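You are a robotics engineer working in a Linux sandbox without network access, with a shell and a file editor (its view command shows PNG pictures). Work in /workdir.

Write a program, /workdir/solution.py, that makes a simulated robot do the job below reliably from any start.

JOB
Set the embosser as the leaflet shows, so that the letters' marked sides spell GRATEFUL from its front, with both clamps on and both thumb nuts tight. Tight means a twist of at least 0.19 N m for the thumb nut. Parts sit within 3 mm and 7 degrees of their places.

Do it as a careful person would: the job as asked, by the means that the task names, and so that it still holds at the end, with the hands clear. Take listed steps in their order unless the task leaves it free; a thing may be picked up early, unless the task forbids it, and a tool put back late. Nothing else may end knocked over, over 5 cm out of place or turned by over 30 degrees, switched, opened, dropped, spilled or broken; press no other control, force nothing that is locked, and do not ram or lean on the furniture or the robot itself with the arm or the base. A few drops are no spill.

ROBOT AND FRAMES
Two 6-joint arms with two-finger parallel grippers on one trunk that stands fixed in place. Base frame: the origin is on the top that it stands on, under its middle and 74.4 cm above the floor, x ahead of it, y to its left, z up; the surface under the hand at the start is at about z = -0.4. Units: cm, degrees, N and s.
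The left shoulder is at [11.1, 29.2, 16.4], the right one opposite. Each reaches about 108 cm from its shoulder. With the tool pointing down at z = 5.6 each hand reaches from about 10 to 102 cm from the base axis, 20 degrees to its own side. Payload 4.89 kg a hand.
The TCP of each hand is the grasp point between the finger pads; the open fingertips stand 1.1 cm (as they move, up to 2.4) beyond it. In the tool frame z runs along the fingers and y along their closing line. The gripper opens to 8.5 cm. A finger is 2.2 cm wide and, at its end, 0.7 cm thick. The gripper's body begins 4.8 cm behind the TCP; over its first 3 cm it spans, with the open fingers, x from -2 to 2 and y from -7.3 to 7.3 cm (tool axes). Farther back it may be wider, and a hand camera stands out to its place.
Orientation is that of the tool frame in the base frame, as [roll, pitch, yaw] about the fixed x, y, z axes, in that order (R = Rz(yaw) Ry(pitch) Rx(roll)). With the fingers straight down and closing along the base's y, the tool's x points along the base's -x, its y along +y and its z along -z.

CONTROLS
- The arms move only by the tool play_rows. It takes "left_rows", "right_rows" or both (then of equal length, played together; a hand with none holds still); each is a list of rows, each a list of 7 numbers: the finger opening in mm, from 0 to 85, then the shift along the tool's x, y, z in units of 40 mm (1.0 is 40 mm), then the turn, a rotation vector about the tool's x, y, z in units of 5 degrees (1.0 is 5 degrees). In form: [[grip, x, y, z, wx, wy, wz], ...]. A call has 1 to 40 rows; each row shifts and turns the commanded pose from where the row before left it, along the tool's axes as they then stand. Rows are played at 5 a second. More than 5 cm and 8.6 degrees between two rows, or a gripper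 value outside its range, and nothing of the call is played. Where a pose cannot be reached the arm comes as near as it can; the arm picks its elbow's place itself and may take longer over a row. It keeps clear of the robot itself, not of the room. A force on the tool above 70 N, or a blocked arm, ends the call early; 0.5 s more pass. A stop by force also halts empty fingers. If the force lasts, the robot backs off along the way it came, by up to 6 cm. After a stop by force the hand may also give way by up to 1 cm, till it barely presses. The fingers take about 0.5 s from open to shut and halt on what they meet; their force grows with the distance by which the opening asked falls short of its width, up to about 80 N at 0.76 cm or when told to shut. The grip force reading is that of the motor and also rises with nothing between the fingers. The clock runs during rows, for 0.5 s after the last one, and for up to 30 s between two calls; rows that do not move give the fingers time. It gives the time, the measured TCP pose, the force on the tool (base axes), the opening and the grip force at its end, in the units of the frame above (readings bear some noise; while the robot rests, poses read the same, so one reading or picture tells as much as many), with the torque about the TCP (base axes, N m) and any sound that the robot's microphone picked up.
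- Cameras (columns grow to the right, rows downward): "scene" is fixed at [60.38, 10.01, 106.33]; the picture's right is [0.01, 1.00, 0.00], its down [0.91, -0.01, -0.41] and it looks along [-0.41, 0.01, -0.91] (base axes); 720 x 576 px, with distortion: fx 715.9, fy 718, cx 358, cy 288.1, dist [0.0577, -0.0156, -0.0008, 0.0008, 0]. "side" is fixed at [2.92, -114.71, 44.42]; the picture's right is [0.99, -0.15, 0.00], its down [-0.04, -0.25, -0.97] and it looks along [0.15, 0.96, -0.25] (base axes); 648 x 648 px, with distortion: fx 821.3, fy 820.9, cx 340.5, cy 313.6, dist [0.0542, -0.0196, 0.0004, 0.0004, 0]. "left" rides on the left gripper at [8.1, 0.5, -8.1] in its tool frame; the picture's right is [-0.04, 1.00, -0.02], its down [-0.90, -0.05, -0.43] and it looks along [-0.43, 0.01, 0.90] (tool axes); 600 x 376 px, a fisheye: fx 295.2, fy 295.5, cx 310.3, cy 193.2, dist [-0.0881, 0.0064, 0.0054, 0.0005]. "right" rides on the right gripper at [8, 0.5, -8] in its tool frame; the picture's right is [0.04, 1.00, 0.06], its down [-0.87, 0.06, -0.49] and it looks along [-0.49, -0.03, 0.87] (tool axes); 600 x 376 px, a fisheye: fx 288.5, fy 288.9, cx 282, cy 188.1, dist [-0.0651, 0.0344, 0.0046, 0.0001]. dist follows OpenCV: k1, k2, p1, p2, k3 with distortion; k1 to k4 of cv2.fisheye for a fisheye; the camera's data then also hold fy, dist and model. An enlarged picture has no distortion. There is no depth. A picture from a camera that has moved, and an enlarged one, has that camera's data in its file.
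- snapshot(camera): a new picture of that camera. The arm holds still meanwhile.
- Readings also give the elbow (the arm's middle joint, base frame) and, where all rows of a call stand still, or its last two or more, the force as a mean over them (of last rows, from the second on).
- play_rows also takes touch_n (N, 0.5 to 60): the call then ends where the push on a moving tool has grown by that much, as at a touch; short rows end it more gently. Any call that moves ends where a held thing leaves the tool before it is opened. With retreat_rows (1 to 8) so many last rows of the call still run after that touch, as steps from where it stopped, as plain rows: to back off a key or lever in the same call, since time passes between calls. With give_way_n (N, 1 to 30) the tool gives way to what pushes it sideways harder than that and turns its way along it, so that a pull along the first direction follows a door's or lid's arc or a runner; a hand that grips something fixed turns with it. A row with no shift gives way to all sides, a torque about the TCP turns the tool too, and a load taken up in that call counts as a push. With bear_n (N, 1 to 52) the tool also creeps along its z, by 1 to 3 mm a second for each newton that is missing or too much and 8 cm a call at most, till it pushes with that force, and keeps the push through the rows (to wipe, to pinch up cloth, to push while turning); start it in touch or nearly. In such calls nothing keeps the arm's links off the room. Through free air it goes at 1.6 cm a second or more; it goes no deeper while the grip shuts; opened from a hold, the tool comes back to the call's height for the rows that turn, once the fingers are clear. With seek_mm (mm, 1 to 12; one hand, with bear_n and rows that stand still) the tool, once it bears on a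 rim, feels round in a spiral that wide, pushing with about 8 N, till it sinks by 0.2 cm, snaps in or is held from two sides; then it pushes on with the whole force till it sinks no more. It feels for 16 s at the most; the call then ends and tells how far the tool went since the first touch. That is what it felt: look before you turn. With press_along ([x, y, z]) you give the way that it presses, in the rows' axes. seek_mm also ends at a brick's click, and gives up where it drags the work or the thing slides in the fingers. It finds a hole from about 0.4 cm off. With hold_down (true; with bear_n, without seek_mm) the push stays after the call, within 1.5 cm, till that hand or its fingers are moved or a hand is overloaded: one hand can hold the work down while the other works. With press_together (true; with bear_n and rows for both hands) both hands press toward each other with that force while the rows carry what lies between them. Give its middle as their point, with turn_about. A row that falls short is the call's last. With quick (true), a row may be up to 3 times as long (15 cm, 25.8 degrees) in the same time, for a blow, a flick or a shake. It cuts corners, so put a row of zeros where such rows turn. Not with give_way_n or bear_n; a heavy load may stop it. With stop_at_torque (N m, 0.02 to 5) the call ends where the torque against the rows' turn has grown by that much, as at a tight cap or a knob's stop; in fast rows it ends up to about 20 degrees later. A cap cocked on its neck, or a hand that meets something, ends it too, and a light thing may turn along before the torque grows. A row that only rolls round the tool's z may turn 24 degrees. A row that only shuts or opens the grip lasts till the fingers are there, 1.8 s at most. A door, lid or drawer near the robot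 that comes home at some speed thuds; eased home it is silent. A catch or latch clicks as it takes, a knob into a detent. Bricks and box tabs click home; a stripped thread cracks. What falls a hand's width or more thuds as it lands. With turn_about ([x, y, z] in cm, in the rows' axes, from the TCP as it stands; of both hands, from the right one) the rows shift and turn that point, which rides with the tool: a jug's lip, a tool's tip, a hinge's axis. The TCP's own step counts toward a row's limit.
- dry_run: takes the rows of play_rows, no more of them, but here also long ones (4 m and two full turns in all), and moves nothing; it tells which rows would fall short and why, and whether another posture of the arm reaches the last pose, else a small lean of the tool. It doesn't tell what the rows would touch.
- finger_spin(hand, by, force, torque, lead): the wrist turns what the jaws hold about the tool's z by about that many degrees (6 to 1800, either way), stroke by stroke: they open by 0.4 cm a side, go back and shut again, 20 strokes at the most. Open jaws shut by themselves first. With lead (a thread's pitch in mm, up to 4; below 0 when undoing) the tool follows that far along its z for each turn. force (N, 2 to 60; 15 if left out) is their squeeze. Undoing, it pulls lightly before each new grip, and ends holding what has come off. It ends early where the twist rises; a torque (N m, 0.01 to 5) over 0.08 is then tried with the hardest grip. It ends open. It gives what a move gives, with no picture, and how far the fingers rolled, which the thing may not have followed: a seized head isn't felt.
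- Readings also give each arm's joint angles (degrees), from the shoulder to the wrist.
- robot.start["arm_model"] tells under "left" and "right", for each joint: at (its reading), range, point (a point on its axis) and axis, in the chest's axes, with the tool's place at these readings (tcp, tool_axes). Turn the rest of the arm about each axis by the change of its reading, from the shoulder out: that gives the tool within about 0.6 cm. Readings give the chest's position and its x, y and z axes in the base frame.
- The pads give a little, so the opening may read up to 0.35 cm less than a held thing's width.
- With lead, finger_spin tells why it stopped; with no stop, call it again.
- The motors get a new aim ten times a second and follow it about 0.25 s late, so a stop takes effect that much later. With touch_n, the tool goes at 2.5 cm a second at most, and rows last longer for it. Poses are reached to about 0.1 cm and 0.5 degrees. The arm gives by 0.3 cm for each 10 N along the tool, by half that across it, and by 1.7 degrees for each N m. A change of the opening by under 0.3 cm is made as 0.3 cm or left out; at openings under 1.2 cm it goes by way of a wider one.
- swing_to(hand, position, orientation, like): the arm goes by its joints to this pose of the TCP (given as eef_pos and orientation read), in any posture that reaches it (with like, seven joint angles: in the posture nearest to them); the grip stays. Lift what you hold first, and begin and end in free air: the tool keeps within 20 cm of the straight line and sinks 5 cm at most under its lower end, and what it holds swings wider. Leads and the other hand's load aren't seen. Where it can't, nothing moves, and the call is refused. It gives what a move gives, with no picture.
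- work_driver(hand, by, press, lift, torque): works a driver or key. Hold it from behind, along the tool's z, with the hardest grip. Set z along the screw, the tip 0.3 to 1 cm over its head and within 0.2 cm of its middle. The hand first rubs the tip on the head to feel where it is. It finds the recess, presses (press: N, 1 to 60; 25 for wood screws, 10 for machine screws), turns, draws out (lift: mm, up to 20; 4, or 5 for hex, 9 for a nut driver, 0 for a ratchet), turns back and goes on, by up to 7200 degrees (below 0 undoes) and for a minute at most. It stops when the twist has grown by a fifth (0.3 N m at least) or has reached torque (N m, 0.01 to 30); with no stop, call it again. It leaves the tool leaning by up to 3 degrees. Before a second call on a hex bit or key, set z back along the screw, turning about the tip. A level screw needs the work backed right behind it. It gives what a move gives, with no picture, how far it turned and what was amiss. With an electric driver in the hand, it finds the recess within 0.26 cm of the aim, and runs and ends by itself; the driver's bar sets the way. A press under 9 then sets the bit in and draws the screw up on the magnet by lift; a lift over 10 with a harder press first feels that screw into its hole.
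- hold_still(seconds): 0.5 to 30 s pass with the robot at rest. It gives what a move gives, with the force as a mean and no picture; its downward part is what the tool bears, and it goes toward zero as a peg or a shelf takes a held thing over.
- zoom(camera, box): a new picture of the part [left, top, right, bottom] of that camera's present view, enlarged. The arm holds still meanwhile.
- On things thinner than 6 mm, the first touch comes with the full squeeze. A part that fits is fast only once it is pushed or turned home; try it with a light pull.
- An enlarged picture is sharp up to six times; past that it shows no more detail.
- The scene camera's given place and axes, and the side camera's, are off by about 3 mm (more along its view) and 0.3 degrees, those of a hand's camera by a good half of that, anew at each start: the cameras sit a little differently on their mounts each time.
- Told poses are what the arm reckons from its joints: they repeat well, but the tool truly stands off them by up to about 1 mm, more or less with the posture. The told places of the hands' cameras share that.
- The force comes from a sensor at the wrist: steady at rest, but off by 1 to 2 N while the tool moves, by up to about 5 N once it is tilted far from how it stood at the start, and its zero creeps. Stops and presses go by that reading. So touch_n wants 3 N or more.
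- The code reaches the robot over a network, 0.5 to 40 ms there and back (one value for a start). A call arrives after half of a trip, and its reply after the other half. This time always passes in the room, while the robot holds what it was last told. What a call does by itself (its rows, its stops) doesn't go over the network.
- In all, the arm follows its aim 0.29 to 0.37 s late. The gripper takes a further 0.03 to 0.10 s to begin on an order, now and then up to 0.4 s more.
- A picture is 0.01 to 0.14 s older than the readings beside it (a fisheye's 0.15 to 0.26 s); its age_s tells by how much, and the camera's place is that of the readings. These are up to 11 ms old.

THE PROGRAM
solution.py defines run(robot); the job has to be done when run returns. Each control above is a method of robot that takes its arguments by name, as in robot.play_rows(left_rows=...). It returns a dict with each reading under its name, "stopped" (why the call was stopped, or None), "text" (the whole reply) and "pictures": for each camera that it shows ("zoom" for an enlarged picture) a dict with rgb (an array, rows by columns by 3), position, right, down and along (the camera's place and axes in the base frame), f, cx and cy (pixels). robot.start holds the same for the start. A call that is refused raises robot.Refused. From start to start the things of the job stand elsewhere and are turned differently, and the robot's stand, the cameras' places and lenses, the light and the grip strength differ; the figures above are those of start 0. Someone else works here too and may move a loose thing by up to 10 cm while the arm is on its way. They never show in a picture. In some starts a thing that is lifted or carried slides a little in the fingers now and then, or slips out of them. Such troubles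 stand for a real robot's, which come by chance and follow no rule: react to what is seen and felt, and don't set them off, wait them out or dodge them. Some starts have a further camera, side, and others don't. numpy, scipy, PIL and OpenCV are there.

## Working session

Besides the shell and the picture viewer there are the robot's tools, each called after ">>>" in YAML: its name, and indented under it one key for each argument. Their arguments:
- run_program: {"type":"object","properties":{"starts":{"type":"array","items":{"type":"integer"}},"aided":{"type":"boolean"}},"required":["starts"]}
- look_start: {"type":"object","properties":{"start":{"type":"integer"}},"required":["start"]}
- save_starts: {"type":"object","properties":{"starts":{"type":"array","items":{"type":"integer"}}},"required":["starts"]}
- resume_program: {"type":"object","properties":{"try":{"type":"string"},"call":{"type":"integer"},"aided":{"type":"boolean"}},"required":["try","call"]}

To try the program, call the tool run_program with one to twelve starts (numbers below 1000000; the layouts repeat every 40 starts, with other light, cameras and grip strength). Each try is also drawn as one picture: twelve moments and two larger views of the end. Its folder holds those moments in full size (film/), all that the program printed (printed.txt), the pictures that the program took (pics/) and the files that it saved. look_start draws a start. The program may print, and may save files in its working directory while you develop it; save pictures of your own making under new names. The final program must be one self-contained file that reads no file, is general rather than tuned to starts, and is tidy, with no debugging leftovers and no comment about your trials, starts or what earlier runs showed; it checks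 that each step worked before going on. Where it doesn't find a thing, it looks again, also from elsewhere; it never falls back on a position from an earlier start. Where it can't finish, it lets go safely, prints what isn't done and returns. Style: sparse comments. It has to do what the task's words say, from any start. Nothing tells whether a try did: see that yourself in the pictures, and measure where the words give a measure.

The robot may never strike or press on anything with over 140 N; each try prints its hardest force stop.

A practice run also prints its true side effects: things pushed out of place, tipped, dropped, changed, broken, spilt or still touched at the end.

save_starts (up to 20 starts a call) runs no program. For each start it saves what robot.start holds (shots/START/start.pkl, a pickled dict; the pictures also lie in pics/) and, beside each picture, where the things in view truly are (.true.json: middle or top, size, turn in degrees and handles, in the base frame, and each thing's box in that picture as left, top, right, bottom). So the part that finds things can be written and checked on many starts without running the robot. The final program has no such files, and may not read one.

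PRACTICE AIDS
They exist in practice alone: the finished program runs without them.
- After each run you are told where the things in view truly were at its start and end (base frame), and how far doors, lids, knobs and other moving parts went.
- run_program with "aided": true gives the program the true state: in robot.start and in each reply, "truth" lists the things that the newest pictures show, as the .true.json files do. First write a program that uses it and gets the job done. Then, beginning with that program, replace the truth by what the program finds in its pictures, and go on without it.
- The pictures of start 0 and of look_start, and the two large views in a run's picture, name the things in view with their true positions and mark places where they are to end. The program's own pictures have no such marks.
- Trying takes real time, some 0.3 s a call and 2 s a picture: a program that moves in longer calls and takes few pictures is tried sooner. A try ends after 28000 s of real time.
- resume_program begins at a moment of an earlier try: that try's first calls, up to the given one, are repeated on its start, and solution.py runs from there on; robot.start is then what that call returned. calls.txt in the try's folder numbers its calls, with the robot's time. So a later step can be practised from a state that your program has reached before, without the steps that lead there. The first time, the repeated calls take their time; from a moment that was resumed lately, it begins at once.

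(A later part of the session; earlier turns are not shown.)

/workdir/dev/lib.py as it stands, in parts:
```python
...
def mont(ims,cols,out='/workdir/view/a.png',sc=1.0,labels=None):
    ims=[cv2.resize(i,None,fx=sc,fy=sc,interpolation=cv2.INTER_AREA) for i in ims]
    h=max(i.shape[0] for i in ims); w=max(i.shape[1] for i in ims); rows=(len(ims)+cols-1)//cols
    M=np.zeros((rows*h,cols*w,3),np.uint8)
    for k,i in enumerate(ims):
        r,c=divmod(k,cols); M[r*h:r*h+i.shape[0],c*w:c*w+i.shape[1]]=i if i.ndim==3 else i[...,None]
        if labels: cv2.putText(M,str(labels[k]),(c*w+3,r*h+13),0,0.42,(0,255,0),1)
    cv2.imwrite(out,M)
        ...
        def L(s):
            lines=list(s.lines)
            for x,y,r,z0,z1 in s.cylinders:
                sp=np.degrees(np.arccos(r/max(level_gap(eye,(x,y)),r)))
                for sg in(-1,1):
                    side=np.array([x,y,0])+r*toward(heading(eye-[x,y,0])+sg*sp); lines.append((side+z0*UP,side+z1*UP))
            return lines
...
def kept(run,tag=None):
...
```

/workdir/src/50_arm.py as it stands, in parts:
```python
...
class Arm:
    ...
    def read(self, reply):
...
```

>>> run_program:
  starts: [7,1,3,4,6,8]

```text
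start 7: the program ran to its end; ended at 1061 s after 502 calls; force stops 0; side effects: none; picture: runs/016_start7/film.png
truly, at the start (base frame, cm): letter g stamp middle [24.5, 29.9, 1.4], turned -84.0 degrees; letter r stamp middle [27.2, 33.2, 1.4], turned 38.0 degrees; letter a stamp middle [20.1, 33.4, 1.4], turned 157.0 degrees; letter t stamp middle [23.7, -27.4, 1.3], turned -53.0 degrees; letter e stamp middle [36.1, 34.7, 1.4], turned 41.0 degrees; letter f stamp middle [27.6, 27.6, 1.4], turned -89.0 degrees; letter u stamp middle [31.9, 36.3, 1.4], turned 17.0 degrees; letter l stamp middle [27.7, 41.2, 1.4], turned -3.0 degrees; end clamp middle [28.4, -24.9, 1.1], turned 103.0 degrees; end clamp middle [33.3, -24.9, 1.1], turned 104.0 degrees; thumb nut middle [23.1, -19.2, 0.6], turned 142.0 degrees; thumb nut middle [22.8, -32.1, 0.6], turned -165.0 degrees; leaflet middle [58.1, -3.5, 12.6], turned -86.0 degrees; bead jar middle [64.0, -37.2, 4.6], turned 150.0 degrees; letter p stamp middle [31.8, 30.5, 1.3], turned -135.0 degrees; clamp tray middle [28.5, -25.8, 0.0], turned -88.0 degrees
truly, at the end (base frame, cm): letter g stamp middle [34.1, 9.3, 2.6], turned -89.0 degrees; letter r stamp middle [34.1, 7.4, 2.6], turned -89.0 degrees; letter a stamp middle [34.2, 5.5, 2.6], turned -89.0 degrees; letter t stamp middle [34.3, 3.6, 2.6], turned -89.0 degrees; letter e stamp middle [34.3, 1.9, 2.6], turned -89.0 degrees; letter f stamp middle [34.3, 0.3, 2.6], turned -89.0 degrees; letter u stamp middle [34.3, -1.3, 2.6], turned -89.0 degrees; letter l stamp middle [34.3, -2.9, 2.6], turned -89.0 degrees; end clamp middle [34.4, -6.5, 2.4], turned 91.0 degrees; end clamp middle [34.1, 13.1, 2.4], turned -89.0 degrees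; thumb nut middle [34.0, 14.5, 2.9], turned 0.0 degrees; thumb nut middle [34.4, -8.0, 2.9], turned 62.0 degrees; leaflet middle [58.1, -3.5, 12.6], turned -86.0 degrees; clamp tray middle [28.5, -25.9, 0.0], turned -88.0 degrees
                                                                                                                                                                                                                                                                                                                                                                                                                                                                                                                                                                                                                                                                                                                                                                                                                                                                                                                                                                                                                                                                                                                                                                                                                                                                                                                                                                                                                                                                                                                                                                                                                                                                                                                                                                                                                                                                                                                                                                                                                                                                                                                                                                                                                                                         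                                                                                                                                                                                                                                                                                                             MISSING [] troubles 0 cpu 121

start 1: the program crashed; ended at 352 s after 192 calls; force stops 0; side effects: none; picture: runs/016_start1/film.png
truly, at the start (base frame, cm): letter g stamp middle [38.2, 27.9, 1.0], turned 13.0 degrees; letter r stamp middle [38.7, 34.3, 1.0], turned 5.0 degrees; letter a stamp middle [31.6, 29.1, 1.0], turned 156.0 degrees; letter t stamp middle [13.6, -19.0, 1.0], turned -156.0 degrees; letter e stamp middle [43.7, 38.9, 1.0], turned 17.0 degrees; letter f stamp middle [43.2, 27.9, 1.0], turned 37.0 degrees; letter u stamp middle [39.8, 40.3, 1.0], turned 106.0 degrees; letter l stamp middle [34.3, 38.5, 1.0], turned 89.0 degrees; end clamp middle [18.9, -19.8, 0.7], turned -141.0 degrees; end clamp middle [24.8, -21.5, 0.7], turned 85.0 degrees; thumb nut middle [15.5, -14.2, 0.2], turned 32.0 degrees; thumb nut middle [13.5, -24.5, 0.2], turned -50.0 degrees; leaflet middle [58.1, -5.2, 13.3], turned -94.0 degrees; pen pot middle [51.6, 52.5, 4.1], turned -142.0 degrees; letter p stamp middle [43.3, 32.8, 1.0], turned -99.0 degrees; type tray middle [38.2, 33.6, -0.3], turned -99.0 degrees
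truly, at the end (base frame, cm): letter g stamp middle [33.7, 8.9, 2.2], turned -99.0 degrees; letter r stamp middle [33.4, 7.0, 2.2], turned -99.0 degrees; letter a stamp middle [33.1, 5.1, 2.2], turned -98.0 degrees; letter t stamp middle [32.8, 3.2, 2.2], turned -98.0 degrees; letter e stamp middle [43.7, 38.9, 1.0], turned 17.0 degrees; letter f stamp middle [43.2, 27.9, 1.0], turned 37.0 degrees; letter u stamp middle [39.8, 40.3, 1.0], turned 106.0 degrees; letter l stamp middle [34.3, 38.5, 1.0], turned 89.0 degrees; end clamp middle [18.9, -19.8, 0.7], turned -141.0 degrees; end clamp middle [34.2, 12.6, 2.0], turned -99.0 degrees; thumb nut middle [15.5, -14.2, 0.2], turned 32.0 degrees; thumb nut middle [13.5, -24.5, 0.2], turned -50.0 degrees; letter p stamp middle [43.3, 32.8, 1.0], turned -99.0 degrees; letter k stamp middle [33.2, 34.4, 1.0], turned -99.0 degrees; type tray middle [38.2, 33.6, -0.3], turned -99.0 degrees; pen pot middle [51.6, 52.5, 4.1], turned -142.0 degrees
ght hand would fall short: row 1, 2, 3, 4 (row 1: joint 3 at its end (1 is at the shoulder); short by 2.1 cm and 0.0 degrees; another posture of the arm reaches the last pose)
dry 16 right hand would fall short: row 1, 2, 3, 4 (row 1: joint 3 at its end (1 is at the shoulder); short by 2.1 cm and 0.0 degrees; another posture of the arm reaches the last pose)
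GAP [123.8, -51.38, 10.35, 0.58, 0.46, 10.85] ['time: 345.1', 'right hand out of reach, approached as far as the arm can: row 1 (row 1: joint 3 at its end (1 is at the shoulder); short by 4.0 cm and 7.0 degrees)', "right joints allow a turn about the tool's z of: [280.0, -60.0]"]
letter E: the right arm did not get there: it fell short
dry 20 right hand would fall short: row 1, 2, 3 (row 1: joint 3 at its end (1 is at the shoulder); short by 3.0 cm and 0.0 degrees; another posture of the arm reaches the last pose)
dry 25 right hand would fall short: row 1, 2, 3 (row 1: joint 3 at its end (1 is at the shoulder); short by 3.0 cm and 0.0 degrees; another posture of the arm reaches the last pose)
dry 15 right hand would fall short: row 1, 2, 3 (row 1: joint 3 at its end (1 is at the shoulder); short by 3.0 cm and 0.0 degrees; another posture of the arm reaches the last pose)
GAP [123.78, -51.38, 9.95, 0.64, 0.52, 10.95] ['time: 349.9', 'right hand out of reach, approached as far as the arm can: row 1 (row 1: joint 3 at its end (1 is at the shoulder); short by 4.0 cm and 7.0 degrees)', "right joints allow a turn about the tool's z of: [280.0, -60.0]"]
letter E: the right arm did not get there: it fell short
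Stopped: the letter E failed too often
GAP [-0.15, 0.7, 9.42, 0.06, 0.02, -0.0] ['time: 352.0', 'right hand out of reach, approached as far as the arm can: row 1 (row 1: joint 3 at its end (1 is at the shoulder); short by 2.8 cm and 0.0 degrees)', "right joints allow a turn about the tool's z of: [280.0, -60.0]"]
Traceback (most recent call last):
  File "solution.py", line 1444, in run
    arm.move(shift(z=max(arm.HIGH - arm.aim[2, 3], 0)) @ arm.aim)
    ~~~~~~~~^^^^^^^^^^^^^^^^^^^^^^^^^^^^^^^^^^^^^^^^^^^^^^^^^^^^^
  File "solution.py", line 843, in move
    raise Trouble(f"the {self.side} arm did not get there: {stopped}")
<run_path>.Trouble: the right arm did not get there: it fell short

start 3: the program ran to its end; ended at 939 s after 482 calls; force stops 0; side effects: none; picture: runs/016_start3/film.png
truly, at the start (base frame, cm): letter g stamp middle [32.4, 23.3, 1.2], turned 68.0 degrees; letter r stamp middle [29.5, 29.0, 1.2], turned 125.0 degrees; letter a stamp middle [29.6, 21.0, 1.2], turned 68.0 degrees; letter t stamp middle [18.8, -29.8, 1.2], turned 14.0 degrees; letter e stamp middle [32.9, 34.9, 1.2], turned 1.0 degrees; letter f stamp middle [37.2, 24.9, 1.2], turned 120.0 degrees; letter u stamp middle [26.8, 33.5, 1.2], turned -40.0 degrees; letter l stamp middle [22.8, 30.6, 1.2], turned 98.0 degrees; end clamp middle [24.5, -29.0, 1.0], turned 106.0 degrees; end clamp middle [31.1, -29.7, 1.0], turned 143.0 degrees; thumb nut middle [19.5, -25.3, 0.5], turned 73.0 degrees; thumb nut middle [19.9, -36.0, 0.5], turned 74.0 degrees; bead jar middle [55.2, -36.3, 4.4], turned -42.0 degrees; leaflet middle [58.4, 2.3, 13.0], turned -108.0 degrees; bead jar middle [44.5, 38.0, 4.4], turned -174.0 degrees; letter p stamp middle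 [34.7, 30.4, 1.1], turned -59.0 degrees
truly, at the end (base frame, cm): letter g stamp middle [33.2, 2.1, 2.3], turned -101.0 degrees; letter r stamp middle [33.0, 0.4, 2.3], turned -100.0 degrees; letter a stamp middle [32.6, -1.4, 2.3], turned -100.0 degrees; letter t stamp middle [32.2, -3.2, 2.3], turned -101.0 degrees; letter e stamp middle [31.9, -4.8, 2.3], turned -100.0 degrees; letter f stamp middle [31.7, -6.2, 2.3], turned -100.0 degrees; letter u stamp middle [31.4, -7.8, 2.3], turned -101.0 degrees; letter l stamp middle [31.1, -9.4, 2.3], turned -101.0 degrees; end clamp middle [24.5, -29.0, 1.0], turned 106.0 degrees; end clamp middle [33.9, 5.7, 2.1], turned -101.0 degrees; thumb nut middle [19.5, -25.3, 0.5], turned 73.0 degrees; thumb nut middle [19.9, -36.0, 0.5], turned 74.0 degrees; letter k stamp middle [26.0, 25.2, 1.1], turned -59.0 degrees; letter p stamp middle [34.7, 30.4, 1.1], turned -59.0 degrees; type tray middle [30.3, 27.8, -0.1], turned -59.0 degrees; bead jar middle [44.5, 38.0, 4.4], turned -174.0 degrees
                                                                                                                                                                                                                                                                                                                                                                                                                                                                                                                                                                                                                                                                                                                                                                                                                                                                                                                                                                                                                                                                                                                                                                                                                                                                                                                                                                                          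                                                                                                                                                                                                                                                                                                                                                                                                                                                                                                                                                                                                                                                                                                                                                                                                                                                                                                                                                                                                                                                                                                                          MISSING ['right clamp', 'left thumb nut', 'right thumb nut'] troubles 8 cpu 128

start 4: the program ran to its end; ended at 1292 s after 648 calls; force stops 0; side effects: none; picture: runs/016_start4/film.png
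truly, at the start (base frame, cm): letter g stamp middle [39.3, 13.8, 1.1], turned 93.0 degrees; letter r stamp middle [41.1, 18.6, 1.1], turned 29.0 degrees; letter a stamp middle [36.0, 12.8, 1.1], turned -78.0 degrees; letter t stamp middle [26.7, -41.0, 1.1], turned -172.0 degrees; letter e stamp middle [45.0, 25.4, 1.1], turned -18.0 degrees; letter f stamp middle [44.8, 14.0, 1.1], turned 103.0 degrees; letter u stamp middle [40.0, 24.6, 1.1], turned -18.0 degrees; letter l stamp middle [37.1, 25.6, 1.1], turned -100.0 degrees; end clamp middle [32.7, -40.2, 0.9], turned 136.0 degrees; end clamp middle [39.2, -42.5, 0.9], turned -129.0 degrees; thumb nut middle [28.8, -35.9, 0.4], turned 122.0 degrees; thumb nut middle [27.0, -48.0, 0.4], turned 163.0 degrees; leaflet middle [59.5, -10.4, 11.7], turned -95.0 degrees; clamp tray middle [33.0, -41.2, -0.2], turned -93.0 degrees; pen pot middle [57.3, 21.5, 4.2], turned -170.0 degrees; letter p stamp middle [45.4, 19.5, 1.1], turned -91.0 degrees
truly, at the end (base frame, cm): letter g stamp middle [31.5, -8.3, 2.3], turned -99.0 degrees; letter r stamp middle [31.3, -10.1, 2.3], turned -99.0 degrees; letter a stamp middle [31.0, -12.0, 2.3], turned -99.0 degrees; letter t stamp middle [30.7, -13.7, 2.3], turned -99.0 degrees; letter e stamp middle [30.5, -15.3, 2.3], turned -99.0 degrees; letter f stamp middle [30.3, -16.7, 2.3], turned -99.0 degrees; letter u stamp middle [30.0, -18.4, 2.3], turned -99.0 degrees; letter l stamp middle [29.8, -19.9, 2.3], turned -98.0 degrees; end clamp middle [29.3, -23.2, 2.1], turned 82.0 degrees; end clamp middle [32.1, -4.8, 2.1], turned -98.0 degrees; thumb nut middle [29.1, -24.7, 2.5], turned -57.0 degrees; thumb nut middle [32.3, -3.4, 2.5], turned -15.0 degrees; clamp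 tray middle [33.0, -41.2, -0.2], turned -93.0 degrees
                                                                                                                                                                                                                                                                                                                                                                                                                                                                                                                                                                                                                                                                                                                                                                                                                                                                                                                                                                                                                                                                                                                                                                                                                                                                                                                                                                                                                                                                                                                                                                                                                                                                                                                                                                                                                                                                                                                                                                                                                                                                                                                                                                                                                                                                                                                                                                                                                                         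                                                                                                                             MISSING [] troubles 3 cpu 150

start 6: the program ran to its end; ended at 250 s after 131 calls; force stops 0; side effects: none; picture: runs/016_start6/film.png
truly, at the start (base frame, cm): letter g stamp middle [12.7, 65.1, 1.3], turned 65.0 degrees; letter r stamp middle [11.2, 69.7, 1.3], turned 107.0 degrees; letter a stamp middle [8.6, 61.5, 1.3], turned 169.0 degrees; letter t stamp middle [26.7, 16.0, 1.3], turned -81.0 degrees; letter e stamp middle [12.5, 78.2, 1.3], turned -90.0 degrees; letter f stamp middle [17.1, 65.6, 1.3], turned -24.0 degrees; letter u stamp middle [7.4, 75.6, 1.3], turned 147.0 degrees; letter l stamp middle [4.8, 73.2, 1.3], turned 152.0 degrees; end clamp middle [31.0, 15.7, 1.1], turned -123.0 degrees; end clamp middle [36.8, 16.2, 1.1], turned 98.0 degrees; thumb nut middle [27.2, 21.8, 0.6], turned -35.0 degrees; thumb nut middle [25.7, 12.3, 0.6], turned -75.0 degrees; leaflet middle [44.5, 57.1, 11.9], turned -91.0 degrees; clamp tray middle [31.7, 17.0, 0.2], turned -93.0 degrees; new plate middle [33.3, -9.3, 1.8], turned -82.0 degrees; parts rest middle [29.9, -9.8, 0.4], turned -82.0 degrees
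truly, at the end (base frame, cm): letter g stamp middle [12.7, 65.1, 1.3], turned 65.0 degrees; letter r stamp middle [11.2, 69.7, 1.3], turned 107.0 degrees; letter a stamp middle [8.6, 61.5, 1.3], turned 169.0 degrees; letter t stamp middle [26.7, 16.0, 1.3], turned -81.0 degrees; letter e stamp middle [12.5, 78.2, 1.3], turned -90.0 degrees; letter f stamp middle [17.1, 65.6, 1.3], turned -24.0 degrees; letter u stamp middle [7.4, 75.6, 1.3], turned 147.0 degrees; letter l stamp middle [4.8, 73.2, 1.3], turned 152.0 degrees; end clamp middle [31.0, 15.7, 1.1], turned -123.0 degrees; end clamp middle [36.8, 16.2, 1.1], turned 98.0 degrees; thumb nut middle [27.2, 21.8, 0.6], turned -35.0 degrees; thumb nut middle [25.7, 12.3, 0.6], turned -75.0 degrees; clamp tray middle [31.7, 17.0, 0.2], turned -93.0 degrees; leather bracelet middle [-15.5, 99.6, 3.6], turned -82.0 degrees; bead jar middle [-1.9, 93.2, 4.7], turned -7.0 degrees; new plate middle [33.3, -9.3, 1.8], turned -82.0 degrees
                                                                                                                                                                                                                                                                                                                                                                                                                                                                                                                                                                                                                                                                                                                                                                                                                                                                                                                                                                                                                                                                                                                                                                                                                                                                                                                                                                                                                                                  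                                                                                                                                                                                                                                                                                                                                                                                                                                                                                                                                                                                                                                                                                                                                                                                                                                                                                                                                                     MISSING ['left clamp', 'letter G', 'letter R', 'letter A', 'letter T', 'letter E', 'letter F', 'letter U', 'letter L', 'right clamp', 'left thumb nut', 'right thumb nut'] troubles 4 cpu 30

start 8: the program ran to its end; ended at 549 s after 287 calls; force stops 0; side effects: none; picture: runs/016_start8/film.png
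truly, at the start (base frame, cm): letter g stamp middle [33.3, 22.0, 1.5], turned 42.0 degrees; letter r stamp middle [33.9, 27.9, 1.5], turned 124.0 degrees; letter a stamp middle [29.4, 22.5, 1.5], turned 77.0 degrees; letter t stamp middle [10.8, -18.4, 1.4], turned -3.0 degrees; letter e stamp middle [37.2, 35.8, 1.5], turned 152.0 degrees; letter f stamp middle [38.8, 23.1, 1.5], turned 12.0 degrees; letter u stamp middle [33.6, 34.9, 1.5], turned -56.0 degrees; letter l stamp middle [27.6, 35.2, 1.5], turned -84.0 degrees; end clamp middle [15.2, -20.4, 1.2], turned 32.0 degrees; end clamp middle [20.4, -20.1, 1.2], turned 74.0 degrees; thumb nut middle [10.2, -14.6, 0.7], turned -58.0 degrees; thumb nut middle [9.9, -23.5, 0.7], turned -49.0 degrees; leaflet middle [47.4, -15.0, 12.1], turned -105.0 degrees; pen pot middle [50.2, 47.9, 4.5], turned -176.0 degrees; letter p stamp middle [38.1, 29.1, 1.4], turned -88.0 degrees; type tray middle [32.9, 28.9, 0.2], turned -88.0 degrees
truly, at the end (base frame, cm): letter g stamp middle [33.1, 4.4, 2.7], turned -102.0 degrees; letter r stamp middle [32.8, 2.5, 2.7], turned -102.0 degrees; letter a stamp middle [32.4, 0.6, 2.7], turned -102.0 degrees; letter t stamp middle [32.0, -1.2, 2.7], turned -101.0 degrees; letter e stamp middle [37.0, 37.3, 0.9], turned -118.0 degrees; letter f stamp middle [38.8, 23.1, 1.5], turned 12.0 degrees; letter u stamp middle [33.6, 34.9, 1.5], turned -56.0 degrees; letter l stamp middle [27.6, 35.2, 1.5], turned -84.0 degrees; end clamp middle [15.2, -20.4, 1.2], turned 32.0 degrees; end clamp middle [33.8, 8.1, 2.5], turned -102.0 degrees; thumb nut middle [10.2, -14.6, 0.7], turned -58.0 degrees; thumb nut middle [9.9, -23.5, 0.7], turned -49.0 degrees; new band middle [16.8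, -50.5, 1.7], turned -101.0 degrees; screw stud middle [15.3, -76.2, 3.0], turned -101.0 degrees
                                                                                                                                                                                                                                                                                                                                                                                                                                                                                                                                                                                                                                                                                                                                                                                                                                                                                                                                                                                                                                                                                                                                                                                                                                                                                                                                                                                                                                                                                                                                                                                                                                                                                                                                                                                                                                                                                                                                                                                                                                                                                                                                                                                                                                                                                                                                                                                              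                                                                       MISSING ['letter E', 'letter F', 'letter U', 'letter L', 'right clamp', 'left thumb nut', 'right thumb nut'] troubles 2 cpu 83
```

```bash
cd /workdir; grep -v '^$' runs/016_start7/printed.txt | cut -c1-200 | grep -v -e 'view share' -e resync | awk '/PLAN letter U/{f=1} f||/SEAT|CAL/' | head -120
```

```text
CAL left 6 0.723 [34.2, 3.22, 1.29] -89.136 1.07 [0.27, -0.16, -0.08] [-0.09, -0.08, -0.18]
SEAT left clamp [-0.01, 0.03, 0.0, 0.0, -0.0, -0.46] 0.786 1.572 90.1
CAL right 6 0.746 [34.25, 3.26, 1.11] -89.144 1.074 [-0.06, 0.06, 0.51] [0.01, 0.16, -0.21]
SEAT letter G [-0.02, -0.02, 0.01, 0.0, 0.0, 0.34] 0.944 1.157 168.1
SEAT letter R [-0.11, -0.02, 0.0, 0.0, 0.0, 0.6] 0.926 1.189 205.9
SEAT letter A [0.03, 0.02, 0.01, 0.0, -0.0, -0.12] 0.929 1.166 244.0
SEAT letter T [-0.17, 0.02, -0.0, 0.0, 0.0, 0.0] 0.95 1.166 297.7
SEAT letter E [-0.06, 0.03, 0.0, 0.0, -0.0, -0.13] 0.864 1.129 347.3
SEAT letter F [-0.01, 0.03, -0.0, 0.0, 0.0, 0.09] 0.885 1.176 385.8
PLAN letter U left [0.3, -0.0, 3.57] lean 0.0 open 0.9 cost -0.516
  close U [-0.01, -0.01, -0.08, 0.0, -0.0, 0.33] z 0.373 0.935 1.198
  grip [31.96, 36.29, 0.05] 17.031 1.91 1.925 [0.2, 0.2, 1.0] 46.5
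  held [0.03, -0.01, -0.06, -0.01, -0.65, -0.05] 0.92 1.192 1.91
  held [-0.0, 0.02, -0.03, -0.07, 0.17, 0.06] 0.898 1.157 1.91
  down True [0.41, 0.03, -0.06] [-0.1, 1.0, 1.1]
  held [-0.09, -0.02, 0.04, -0.04, 0.51, -0.04] 0.919 1.192 1.91
  side False [-0.05, 0.03, -0.01] [-0.2, 0.0, 0.5]
SEAT letter U [-0.02, 0.03, -0.0, -0.0, 0.0, 0.16] 0.937 1.181 424.6
stock [27.83, 41.16] L:1.2 P:1.2 K:1.1 | L:0.9
PLAN letter L right [0.6, -0.0, 3.57] lean 0.0 open 0.9 cost 0.021
  close L [-0.06, 0.09, -0.16, 0.0, 0.0, 0.16] z 0.292 0.917 1.198
  grip [27.88, 41.17, 0.05] -2.793 1.91 1.925 [-0.6, -0.3, 0.7] 47.1
  held [-0.08, 0.08, -0.09, 0.43, 1.14, -0.16] 0.865 1.193 1.91
  held [-0.04, 0.0, 0.06, 0.11, -2.57, -0.2] 0.826 1.088 1.91
  down True [0.32, 0.07, 0.17] [-0.7, -0.4, 1.4]
  held [-0.01, 0.0, 0.01, 0.3, 2.69, -0.1] 0.82 1.194 1.91
  side False [0.01, -0.01, 0.18] [-0.7, -0.3, 0.6]
SEAT letter L [-0.01, -0.01, 0.0, 0.0, 0.0, 0.37] 0.877 1.198 479.3
stock [28.33, -24.93] nut:1.2 nut:1.5 clamp:1.4 | L:0.9 L:0.9
PLAN right clamp right [3.03, 0.0, 3.57] lean 0.0 open 0.9 cost -0.015
  close clamp [0.08, -0.08, -0.15, -0.0, -0.0, 0.11] z 0.307 0.791 1.581
  grip [28.82, -26.42, 0.05] 103.246 1.95 1.925 [-0.4, -0.3, 0.3] 45.5
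  held [0.1, 0.01, -0.31, -0.2, -2.44, -0.48] 0.847 1.694 1.95
  held [0.01, -0.02, -0.04, 0.41, -0.23, -0.45] 0.816 1.633 1.95
  down True [0.0, 0.0, 0.07] [-0.6, -0.7, 1.7]
SEAT right clamp [0.01, -0.03, 0.01, -0.0, 0.0, 0.71] 0.839 1.678 511.3
stock [23.12, -19.28] nut:1.5 | L:0.9 clamp:0.9
PLAN left thumb nut right [0.0, -0.0, 2.67] lean 0.0 open 0.9 cost 0.113
  close nut [-0.05, 0.08, -0.04, -0.0, -0.0, -0.0] z 0.413 0.924 1.849
  grip [23.05, -19.18, 0.05] -0.004 2.77 2.76 [-0.6, -1.2, 3.7] 46.2
  held [0.03, 0.03, -0.13, -0.05, 0.33, 0.01] 0.903 1.806 2.77
  held [0.0, -0.01, -0.0, -0.1, -0.34, -0.0] 0.918 1.837 2.77
  down True [-0.03, -0.04, 0.52] [-0.6, -0.5, 1.6]
SEAT left thumb nut [-0.08, -0.02, 0.51, -0.0, -0.0, -0.0] 0.93 1.86 549.1
  stroke 0 False 0.03 [-4.0, -0.5, 1.2] 2.71 573.5
  stroke 1 False 0.03 [-4.5, -3.0, 1.0] 2.77 581.6
  stroke 22 True -0.06 [-1.9, -1.6, 0.5] 2.67 757.3
   twist 0.17 [-0.1, -1.1, 0.3] 2.77
   twist 0.14 [0.7, 0.0, -0.2] 2.77
   twist 0.24 [-2.1, -2.4, 2.8] 2.77
   twist 0.36 [-2.4, -2.4, 2.7] 2.77
SEAT left thumb nut [0.03, 0.02, 0.02, -0.0, 0.0, 0.0] 0.892 1.784 770.3
stock [22.78, -32.15] nut:1.3 | nut:0.8 clamp:0.8
PLAN right thumb nut left [0.0, 0.0, 2.67] lean 0.0 open 0.9 cost 0.113
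  close nut [-0.06, -0.02, 0.04, -0.0, 0.0, -0.0] z 0.493 0.941 1.883
  grip [22.67, -32.09, 0.06] -0.006 2.67 2.76 [0.6, 1.0, 0.7] 38.9
  held [-0.01, -0.06, -0.01, -0.03, 0.25, 0.0] 0.939 1.878 2.67
  held [-0.01, 0.01, -0.01, -0.08, 0.08, -0.0] 0.949 1.897 2.67
  down True [0.01, 0.02, 0.48] [0.7, 0.2, 0.9]
SEAT right thumb nut [-0.02, 0.01, 0.49, 0.0, 0.0, -0.0] 0.93 1.859 827.0
  stroke 0 False 0.04 [0.1, 1.1, 0.2] 2.77 845.6
  stroke 1 False 0.02 [0.4, 0.6, 0.7] 2.67 854.5
  stroke 22 True -0.11 [0.5, 0.8, 0.6] 2.67 1045.5
   twist 0.16 [-0.3, 0.0, 0.3] 2.77
   twist 0.01 [0.7, 1.3, 0.5] 2.77
   twist 0.34 [1.0, 1.2, 0.5] 2.77
SEAT right thumb nut [-0.02, -0.02, -0.06, -0.0, 0.0, -0.0] 0.885 1.77 1057.3
The embosser is set.
                                                                                                                                                                                                        
```

```bash
cd /workdir && for s in 3 4 8 6; do echo == $s; grep -v '^$' runs/016_start$s/printed.txt | cut -c1-200 | grep -v -e 'view share' -e resync -e twist| grep -B5 -E '^(letter|left|right|Stopped)' | head -48; done
```

```text
== 3
stock [17.91, -49.85]  | L:1.0 clamp:0.8 clamp:0.8 nut:0.8
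stock [31.16, 27.9] U:1.2 F:1.2 A:1.2 L:1.2 E:1.2 G:1.2 R:1.2 P:1.1 | L:1.1 clamp:1.0 clamp:0.8 clamp:0.8
stock [-11.84, -1.85]  | L:0.8
stock [17.91, -49.85] clamp:1.1 | L:0.8 clamp:0.8
stock [24.19, -54.74] clamp:1.0 | clamp:1.0 clamp:0.8 clamp:0.9 clamp:0.9
left clamp: the part for the left clamp is no longer where it was
stock [24.52, -49.95]  | L:0.8 L:0.9 clamp:0.8 clamp:1.0 clamp:0.8 clamp:0.8 clamp:0.9 clamp:0.8 clamp:0.8 nut:0.9
left clamp: the part for the left clamp is no longer where it was
--
  down True [0.3, -0.13, 0.67] [-0.1, 1.1, -0.6]
  held [-0.05, 0.0, -0.07, 0.16, -0.37, -0.1] 0.806 1.158 1.84
  down True [0.14, -0.04, 0.69] [-1.1, 0.7, 0.2]
  held [0.01, -0.0, -0.01, -0.1, -0.12, 0.11] 0.813 1.16 1.84
  down True [0.59, -0.01, 0.74] [0.1, 0.9, 0.2]
letter U: the letter U did not go down into its place
--
  down True [0.32, -0.17, 0.81] [-1.1, 0.8, 0.0]
  held [0.03, 0.01, 0.04, 0.18, 0.37, -0.2] 0.815 1.073 1.84
  down True [0.22, -0.04, 1.05] [-0.1, 0.8, 0.0]
  held [-0.01, -0.01, 0.01, 0.05, 0.02, -0.07] 0.823 1.072 1.84
  down True [0.57, -0.03, 1.08] [0.2, 1.4, -0.5]
letter L: the letter L did not go down into its place
--
  side False [-0.02, -0.11, 0.01] [-2.5, 0.3, 0.8]
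SEAT letter L [0.02, -0.09, -0.0, 0.0, 0.0, 0.03] 0.873 1.2 883.3
stock [57.31, 21.57] clamp:1.0 clamp:1.1 | L:0.9 clamp:0.8 clamp:0.8 clamp:1.0 clamp:0.8 clamp:0.9
PLAN right clamp right [2.71, 0.0, 3.57] lean 0.0 open 0.9 cost 0.268
  close clamp [-0.24, -0.36, -0.06, -0.0, 0.0, -0.31] z 0.386 0.31 0.62
right clamp: the part is not where it was seen
dry 17 right hand would fall short: row 4, 5, 6, 7 (row 4: joint 3 at its end (1 is at the shoulder); short by 2.2 cm and 0.0 degrees; another posture of the arm reaches the last pose)
stock [56.35, 19.69] clamp:1.2 | L:0.9 L:0.9 clamp:0.8 clamp:0.9 nut:0.9
right clamp: the part for the right clamp is no longer where it was
dry 7 right hand would fall short: row 5 (row 5: joint 3 at its end (1 is at the shoulder); short by 1.3 cm and 1.0 degrees; another posture of the arm reaches the last pose)
stock [60.85, 22.73] clamp:1.1 | L:0.9 L:0.8 clamp:1.0 clamp:0.9
PLAN right clamp right [2.71, 0.0, 3.57] lean 0.0 open 0.9 cost 0.256
GAP [0.14, -0.46, -1.05, -0.16, 0.12, -0.04] ['time: 928.4', "right joints allow a turn about the tool's z of: [10.0, -330.0]"]
right clamp: the right arm did not get there: it fell short
--
dry 15 right hand would fall short: row 4, 5, 6, 7 (row 4: joint 3 at its end (1 is at the shoulder); short by 6.9 cm and 0.0 degrees; another posture of the arm reaches the last pose)
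dry 20 right hand would fall short: row 4, 5, 6, 7, 8, 9 (row 4: joint 3 at its end (1 is at the shoulder); short by 6.9 cm and 0.0 degrees; another posture of the arm reaches the last pose)
dry 25 right hand would fall short: row 7, 8 (row 7: joint 3 at its end (1 is at the shoulder); short by 3.0 cm and 0.0 degrees; another posture of the arm reaches the last pose)
dry 23 right hand would fall short: row 4, 5, 6, 7, 8, 9, 10, 11, 12, 13, 14, 15, 16, 17 (row 4: joint 3 at its end (1 is at the shoulder); short by 3.0 cm and 0.0 degrees; another posture of the arm 
GAP [102.13, -43.43, 6.45, 0.06, 0.01, -4.1] ['time: 936.0', 'right hand out of reach, approached as far as the arm can: row 8 (row 8: joint 6 at its end (1 is at the shoulder); short by 3.2 cm and 1.
right clamp: the right arm did not get there: it fell short
Stopped: the right clamp failed too often
== 4
PLAN letter E left [0.6, -0.0, 3.57] lean 0.0 open 0.9 cost 0.025
  close E [0.06, -0.03, -0.07, 0.0, -0.0, -0.21] z 0.385 0.978 1.111
  grip [45.11, 25.44, -0.22] -18.072 1.84 1.843 [0.1, 0.4, 0.1] 40.9
  held [0.04, 0.02, -0.08, 0.07, -0.55, -0.1] 0.974 1.072 1.84
  held [-0.03, -0.0, 0.03, -0.31, -0.1, -0.07] 0.901 0.954 1.84
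letter E: the part has shifted too far in the fingers
--
PLAN letter E left [0.6, 0.0, 3.57] lean 0.0 open 0.9 cost 0.003
  close E [0.05, -0.04, -0.08, 0.0, -0.0, -0.15] z 0.374 0.968 1.109
  grip [45.06, 25.49, -0.22] -17.878 1.84 1.843 [-0.1, 0.5, -0.2] 41.0
  held [0.05, -0.05, -0.06, 0.06, -0.55, -0.08] 0.973 1.074 1.84
  held [-0.02, 0.02, 0.02, 0.35, -0.06, 0.28] 0.879 0.956 1.84
letter E: the part has shifted too far in the fingers
--
  held [0.01, 0.04, 0.05, 0.18, 0.2, -0.18] 0.879 1.146 1.84
  down True [0.39, 0.02, 0.08] [-0.1, 0.5, 0.1]
  held [-0.46, 0.02, -0.47, -0.45, -0.23, -0.75] 0.748 1.042 1.84
  side False [-0.08, 0.04, -0.39] [0.3, 0.6, -0.2]
SEAT letter E [0.35, 0.03, 0.0, 0.0, 0.0, 0.05] 0.865 1.148 403.7
letter E: the letter E does not sit in its place
== 8
PLAN letter A right [0.3, -0.0, 3.57] lean 0.0 open 0.9 cost -0.338
  close A [-0.02, 0.05, -0.02, -0.0, -0.0, -0.03] z 0.432 0.969 1.188
  grip [29.4, 22.47, 0.12] 76.473 1.92 1.918 [0.1, 0.1, 0.1] 37.4
  held [0.03, 0.01, -0.05, 0.02, -0.63, -0.27] 0.868 1.175 1.92
STOP stopped in row 5 (right hand): the held thing left the tool; the commanded pose is now the measured one [-0.05, 0.02, 0.05, 0.0, 0.01, 0.03] [29.72, 20.77, 9.39] ['time: 191.7']
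letter A: the right arm did not get there: stopped in row 5 (right hand): the held thing left the tool; the commanded pose is now the measured one
--
PLAN letter E left [0.45, -0.0, 3.57] lean 0.0 open 0.4 cost 0.911
  close E [-0.07, -0.07, -0.04, 0.0, 0.0, -0.28] z 0.406 0.879 1.142
  grip [37.32, 35.82, 0.11] 152.382 1.92 1.918 [0.1, 0.4, 0.5] 37.9
  held [0.05, -0.04, 0.05, -0.02, 0.77, 0.11] 0.931 1.146 1.92
STOP stopped in row 5 (left hand): the held thing left the tool; the commanded pose is now the measured one [-0.0, 0.01, -0.05, -0.06, 0.04, -0.01] [36.43, 32.4, 9.41] ['time: 343.6']
letter E: the left arm did not get there: stopped in row 5 (left hand): the held thing left the tool; the commanded pose is now the measured one
--
stock [40.07, -41.92]  | 
stock [2.83, -34.38] nut:1.4 | clamp:0.8
stock [17.68, -56.77] clamp:1.2 | clamp:1.0 clamp:1.2 clamp:1.2 clamp:0.9 clamp:1.3
stock [36.3, -60.54]  | clamp:0.8
stock [-0.94, -53.0]  | clamp:0.9
Stopped: no part for the letter E was found
== 6
stock [30.12, 15.15] T:1.2 nut:1.2 nut:1.3 clamp:1.3 clamp:1.4 | L:1.0 L:0.8 L:0.8 clamp:0.8
dry 12 left hand would fall short: row 6, 7, 8, 9, 10, 11, 12 (row 6: the arm would meet the robot's body; short by 3.0 cm and 13.0 degrees; no clear posture reaches the last pose from here; it does w
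dry 12 left hand would fall short: row 5, 6, 7, 8, 9, 10, 11, 12 (row 5: the arm would meet the robot's body; short by 1.5 cm and 8.0 degrees; no clear posture reaches the last pose from here; it does
stock [30.99, 15.76] T:1.2 nut:1.2 nut:1.3 clamp:1.2 clamp:1.4 | 
dry 14 right hand would fall short: row 12 (row 12: the arm would meet the other arm; short by 3.7 cm and 2.0 degrees; no clear posture reaches the last pose from here; it does with the tool turned by
left clamp: there is no way to take the part for the left clamp
stock [31.09, 15.77] T:1.2 nut:1.3 nut:1.3 clamp:1.4 clamp:1.3 | L:1.0 L:0.8 L:0.9 clamp:1.0
dry 12 left hand would fall short: row 6, 7, 8, 9, 10, 11, 12 (row 6: the arm would meet the robot's body; short by 2.8 cm and 14.0 degrees; no clear posture reaches the last pose from here; it does w
dry 12 left hand would fall short: row 5, 6, 7, 8, 9, 10, 11, 12 (row 5: the arm would meet the robot's body; short by 1.6 cm and 9.0 degrees; no clear posture reaches the last pose from here; it does
stock [30.99, 15.75] T:1.2 nut:1.1 nut:1.3 clamp:1.2 clamp:1.4 | 
dry 14 right hand would fall short: row 12 (row 12: the arm would meet the other arm; short by 3.7 cm and 2.0 degrees; no clear posture reaches the last pose from here; it does with the tool turned by
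left clamp: there is no way to take the part for the left clamp
stock [31.1, 15.79] T:1.2 nut:1.2 nut:1.3 clamp:1.5 clamp:1.3 | L:1.0 L:0.8 L:0.9 clamp:1.0 clamp:0.9 clamp:0.9
dry 12 left hand would fall short: row 6, 7, 8, 9, 10, 11, 12 (row 6: the arm would meet the robot's body; short by 2.9 cm and 14.0 degrees; no clear posture reaches the last pose from here; it does w
dry 12 left hand would fall short: row 5, 6, 7, 8, 9, 10, 11, 12 (row 5: the arm would meet the robot's body; short by 1.6 cm and 9.0 degrees; no clear posture reaches the last pose from here; it does
stock [30.98, 15.76] T:1.2 nut:1.2 nut:1.2 clamp:1.2 clamp:1.4 | L:0.8
dry 14 right hand would fall short: row 11, 12 (row 11: the arm would meet the other arm; short by 0.3 cm and 0.0 degrees; no clear posture reaches the last pose from here; it does with the tool turne
left clamp: there is no way to take the part for the left clamp
stock [31.09, 15.79] T:1.2 nut:1.2 nut:1.3 clamp:1.4 clamp:1.3 | L:1.0 L:0.9 L:0.9 clamp:0.9 clamp:0.9
dry 12 left hand would fall short: row 6, 7, 8, 9, 10, 11, 12 (row 6: the arm would meet the robot's body; short by 2.8 cm and 14.0 degrees; no clear posture reaches the last pose from here; it does w
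dry 12 left hand would fall short: row 5, 6, 7, 8, 9, 10, 11, 12 (row 5: the arm would meet the robot's body; short by 1.6 cm and 9.0 degrees; no clear posture reaches the last pose from here; it does
stock [30.98, 15.77] T:1.2 nut:1.2 nut:1.2 clamp:1.2 clamp:1.4 | L:0.8
dry 14 right hand would fall short: row 12 (row 12: the arm would meet the other arm; short by 3.7 cm and 2.0 degrees; no clear posture reaches the last pose from here; it does with the tool turned by
left clamp: there is no way to take the part for the left clamp
Stopped: the left clamp failed too often
```

```bash
cd /workdir && grep -v '^$' runs/016_start3/printed.txt | cut -c1-150 | grep  -e 'CAL' -e 'down ' -e SEAT -e PLAN -e side -e '^rail' | head -70;  grep -v '^$' runs/016_start3/printed.txt | cut -c1-150 | grep held | awk -F'[][, ]+' '{if ($3>0.15||$3<-0.15||$5>0.2||$5<-0.2||$7>3||$7<-3) print}'; grep -h '^CAL' runs/016_*/printed.txt
```

```text
rail 0.267 [33.16, -3.35, 1.18] -100.488 1.0
CAL right 6 0.556 [32.32, -3.44, 1.0] -100.458 1.017 [0.01, 0.11, 0.6] [0.21, 0.02, -0.03]
PLAN left clamp right [3.31, -0.0, 3.57] lean 0.0 open 0.9 cost -0.087
  down True [0.04, 0.03, -0.07] [0.4, 0.0, 0.4]
SEAT left clamp [-0.06, 0.02, -0.0, -0.0, 0.0, -0.05] 0.789 1.579 115.9
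PLAN letter G right [0.3, 0.0, 3.57] lean 0.0 open 0.9 cost -0.324
  down True [0.34, -0.03, -0.12] [0.7, 0.1, 1.0]
  side False [-0.05, -0.09, -0.05] [0.7, -2.5, 0.7]
SEAT letter G [-0.07, -0.06, -0.01, 0.0, 0.0, -0.0] 0.944 1.16 155.3
PLAN letter R right [0.45, -0.0, 3.57] lean 0.0 open 0.9 cost -0.164
  down True [0.32, -0.01, 0.7] [-0.3, 0.5, 0.4]
  down True [0.43, 0.02, 0.76] [0.3, 0.7, 0.8]
  down True [0.29, 0.22, 0.81] [0.5, -0.1, 1.5]
  down True [0.34, -0.13, -0.0] [-0.1, 0.9, 1.5]
  side False [-0.05, -0.15, 0.07] [-2.4, -0.2, 0.7]
SEAT letter R [-0.05, -0.1, -0.0, -0.0, 0.0, -0.35] 0.902 1.188 218.0
PLAN letter A right [0.3, 0.0, 3.57] lean 0.0 open 0.9 cost -0.324
  down True [0.28, -0.05, -0.1] [0.4, 0.2, 1.7]
  side False [-0.09, -0.03, -0.05] [1.4, -0.3, 1.1]
SEAT letter A [-0.13, -0.02, -0.01, 0.0, 0.0, -0.03] 0.874 1.178 252.8
CAL left 6 0.711 [32.21, -3.46, 0.93] -100.541 1.017 [0.13, -0.14, -0.02] [0.05, -0.03, -0.35]
PLAN letter T left [1.2, 0.0, 3.57] lean 0.0 open 0.9 cost 1.281
  down True [0.34, 0.02, -0.03] [0.3, -0.4, 0.6]
  side False [-0.15, 0.0, -0.03] [0.4, -1.0, 0.5]
SEAT letter T [-0.13, -0.03, -0.0, -0.0, -0.0, -0.21] 0.877 1.175 446.6
PLAN letter E left [0.45, 0.0, 3.57] lean 0.0 open 0.9 cost -0.075
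  down True [0.33, 0.01, -0.13] [0.4, -0.5, 0.7]
  side False [-0.09, -0.05, -0.05] [0.5, -0.4, 0.6]
SEAT letter E [-0.06, -0.04, -0.0, 0.0, 0.0, 0.42] 0.833 1.117 489.1
PLAN letter F left [0.6, -0.0, 3.57] lean 0.0 open 0.9 cost 0.089
  down True [0.33, -0.01, 0.04] [0.8, -0.5, 1.3]
  side False [-0.04, 0.02, -0.05] [1.4, -1.6, -0.4]
SEAT letter F [-0.08, -0.02, -0.0, 0.0, 0.0, 0.89] 0.873 1.169 529.1
PLAN letter U right [0.3, -0.0, 3.57] lean 0.0 open 0.9 cost -0.316
  down True [0.39, -0.11, 0.51] [-2.0, 1.3, 0.7]
  down True [0.39, -0.1, 0.75] [-2.6, 2.0, 1.6]
  down True [0.28, 0.13, 0.79] [0.5, 0.8, 2.0]
  down True [0.3, -0.13, 0.67] [-0.1, 1.1, -0.6]
  down True [0.14, -0.04, 0.69] [-1.1, 0.7, 0.2]
  down True [0.59, -0.01, 0.74] [0.1, 0.9, 0.2]
letter U: the letter U did not go down into its place
PLAN letter U right [0.3, -0.0, 3.57] lean 0.0 open 0.9 cost -0.319
  down True [0.4, -0.06, 0.56] [0.7, 1.1, -0.6]
  down True [0.48, -0.06, 0.6] [-1.2, 0.5, 0.0]
  down True [0.33, 0.2, 0.92] [-0.2, 0.6, 1.9]
  down True [0.37, -0.13, -0.01] [0.1, 0.9, 1.0]
  side False [-0.01, -0.13, -0.0] [-0.9, 0.5, 1.4]
SEAT letter U [-0.01, -0.12, -0.0, -0.0, 0.0, -0.48] 0.904 1.194 733.0
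PLAN letter L right [0.75, 0.0, 3.57] lean 0.0 open 0.9 cost 0.301
  down True [0.28, -0.1, 0.74] [0.0, 1.0, -0.7]
  down True [0.43, -0.14, 0.84] [-0.8, 1.1, 0.6]
  down True [0.31, 0.09, 0.95] [0.3, 1.2, 1.5]
  down True [0.32, -0.17, 0.81] [-1.1, 0.8, 0.0]
  down True [0.22, -0.04, 1.05] [-0.1, 0.8, 0.0]
  down True [0.57, -0.03, 1.08] [0.2, 1.4, -0.5]
letter L: the letter L did not go down into its place
PLAN letter L right [0.75, 0.0, 3.57] lean 0.0 open 0.9 cost 0.301
  down True [0.37, -0.07, 0.53] [-1.4, 0.0, 1.1]
  down True [0.47, -0.04, 0.59] [-0.1, 0.5, 0.0]
  down True [0.38, 0.14, 0.74] [-0.5, 0.8, 1.7]
  down True [0.32, -0.08, -0.09] [-0.3, 1.4, 0.6]
  side False [-0.02, -0.11, 0.01] [-2.5, 0.3, 0.8]
SEAT letter L [0.02, -0.09, -0.0, 0.0, 0.0, 0.03] 0.873 1.2 883.3
PLAN right clamp right [2.71, 0.0, 3.57] lean 0.0 open 0.9 cost 0.268
PLAN right clamp right [2.71, 0.0, 3.57] lean 0.0 open 0.9 cost 0.256
CAL left 6 0.689 [32.85, 2.94, 0.85] -98.605 1.06 [0.05, -0.12, 0.49] [0.02, 0.04, 0.21]
CAL right 6 0.69 [32.75, 2.96, 0.96] -98.644 1.056 [-0.06, 0.15, 0.1] [0.04, -0.11, -0.22]
CAL right 6 0.556 [32.32, -3.44, 1.0] -100.458 1.017 [0.01, 0.11, 0.6] [0.21, 0.02, -0.03]
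CAL left 6 0.711 [32.21, -3.46, 0.93] -100.541 1.017 [0.13, -0.14, -0.02] [0.05, -0.03, -0.35]
CAL right 6 0.59 [30.71, -14.05, 0.95] -98.539 1.024 [-0.01, 0.1, -0.08] [-0.01, -0.08, 0.13]
CAL left 6 0.673 [30.74, -14.13, 0.95] -98.636 1.024 [0.02, -0.15, 0.04] [-0.03, -0.08, 0.1]
CAL right 5 0.757 [24.51, 41.0, 1.08] -81.661 0.926 [-0.11, 0.17, 0.34] [-0.02, 0.04, 0.0]
CAL left 5 0.733 [24.44, 41.06, 1.52] -81.616 0.919 [0.38, -0.27, -0.44] [0.04, 0.08, -0.02]
CAL left 6 0.723 [34.2, 3.22, 1.29] -89.136 1.07 [0.27, -0.16, -0.08] [-0.09, -0.08, -0.18]
CAL right 6 0.746 [34.25, 3.26, 1.11] -89.144 1.074 [-0.06, 0.06, 0.51] [0.01, 0.16, -0.21]
CAL right 6 0.719 [31.93, -1.5, 1.35] -101.444 1.066 [-0.17, 0.04, 0.21] [0.0, 0.01, 0.05]
CAL left 6 0.744 [31.92, -1.55, 1.33] -101.466 1.064 [0.21, -0.13, -0.03] [0.04, -0.06, -0.04]
```

```bash
cd /workdir && cat > /tmp/v1.py <<'E'
exec(open('/workdir/dev/lib.py').read())
ims=[];L=[]
K=kept('runs/016_start3','stock'); 
for k in K[:8]: ims.append(k['view'].rgb[:,:,::-1]); L.append('3 '+str(np.round(k['floor'][:2])))
K=kept('runs/016_start8'); 
for i,k in enumerate(K):
    if k['tag']=='trouble':
        for q in K[i+1:i+3]: ims.append(q['view'].rgb[:,:,::-1]); L.append('8 '+q['tag'])
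mont([cv2.resize(i,(450,450),interpolation=cv2.INTER_AREA) for i in ims],4,labels=L)
E
python3 /tmp/v1.py
```

```text
(no output)
```

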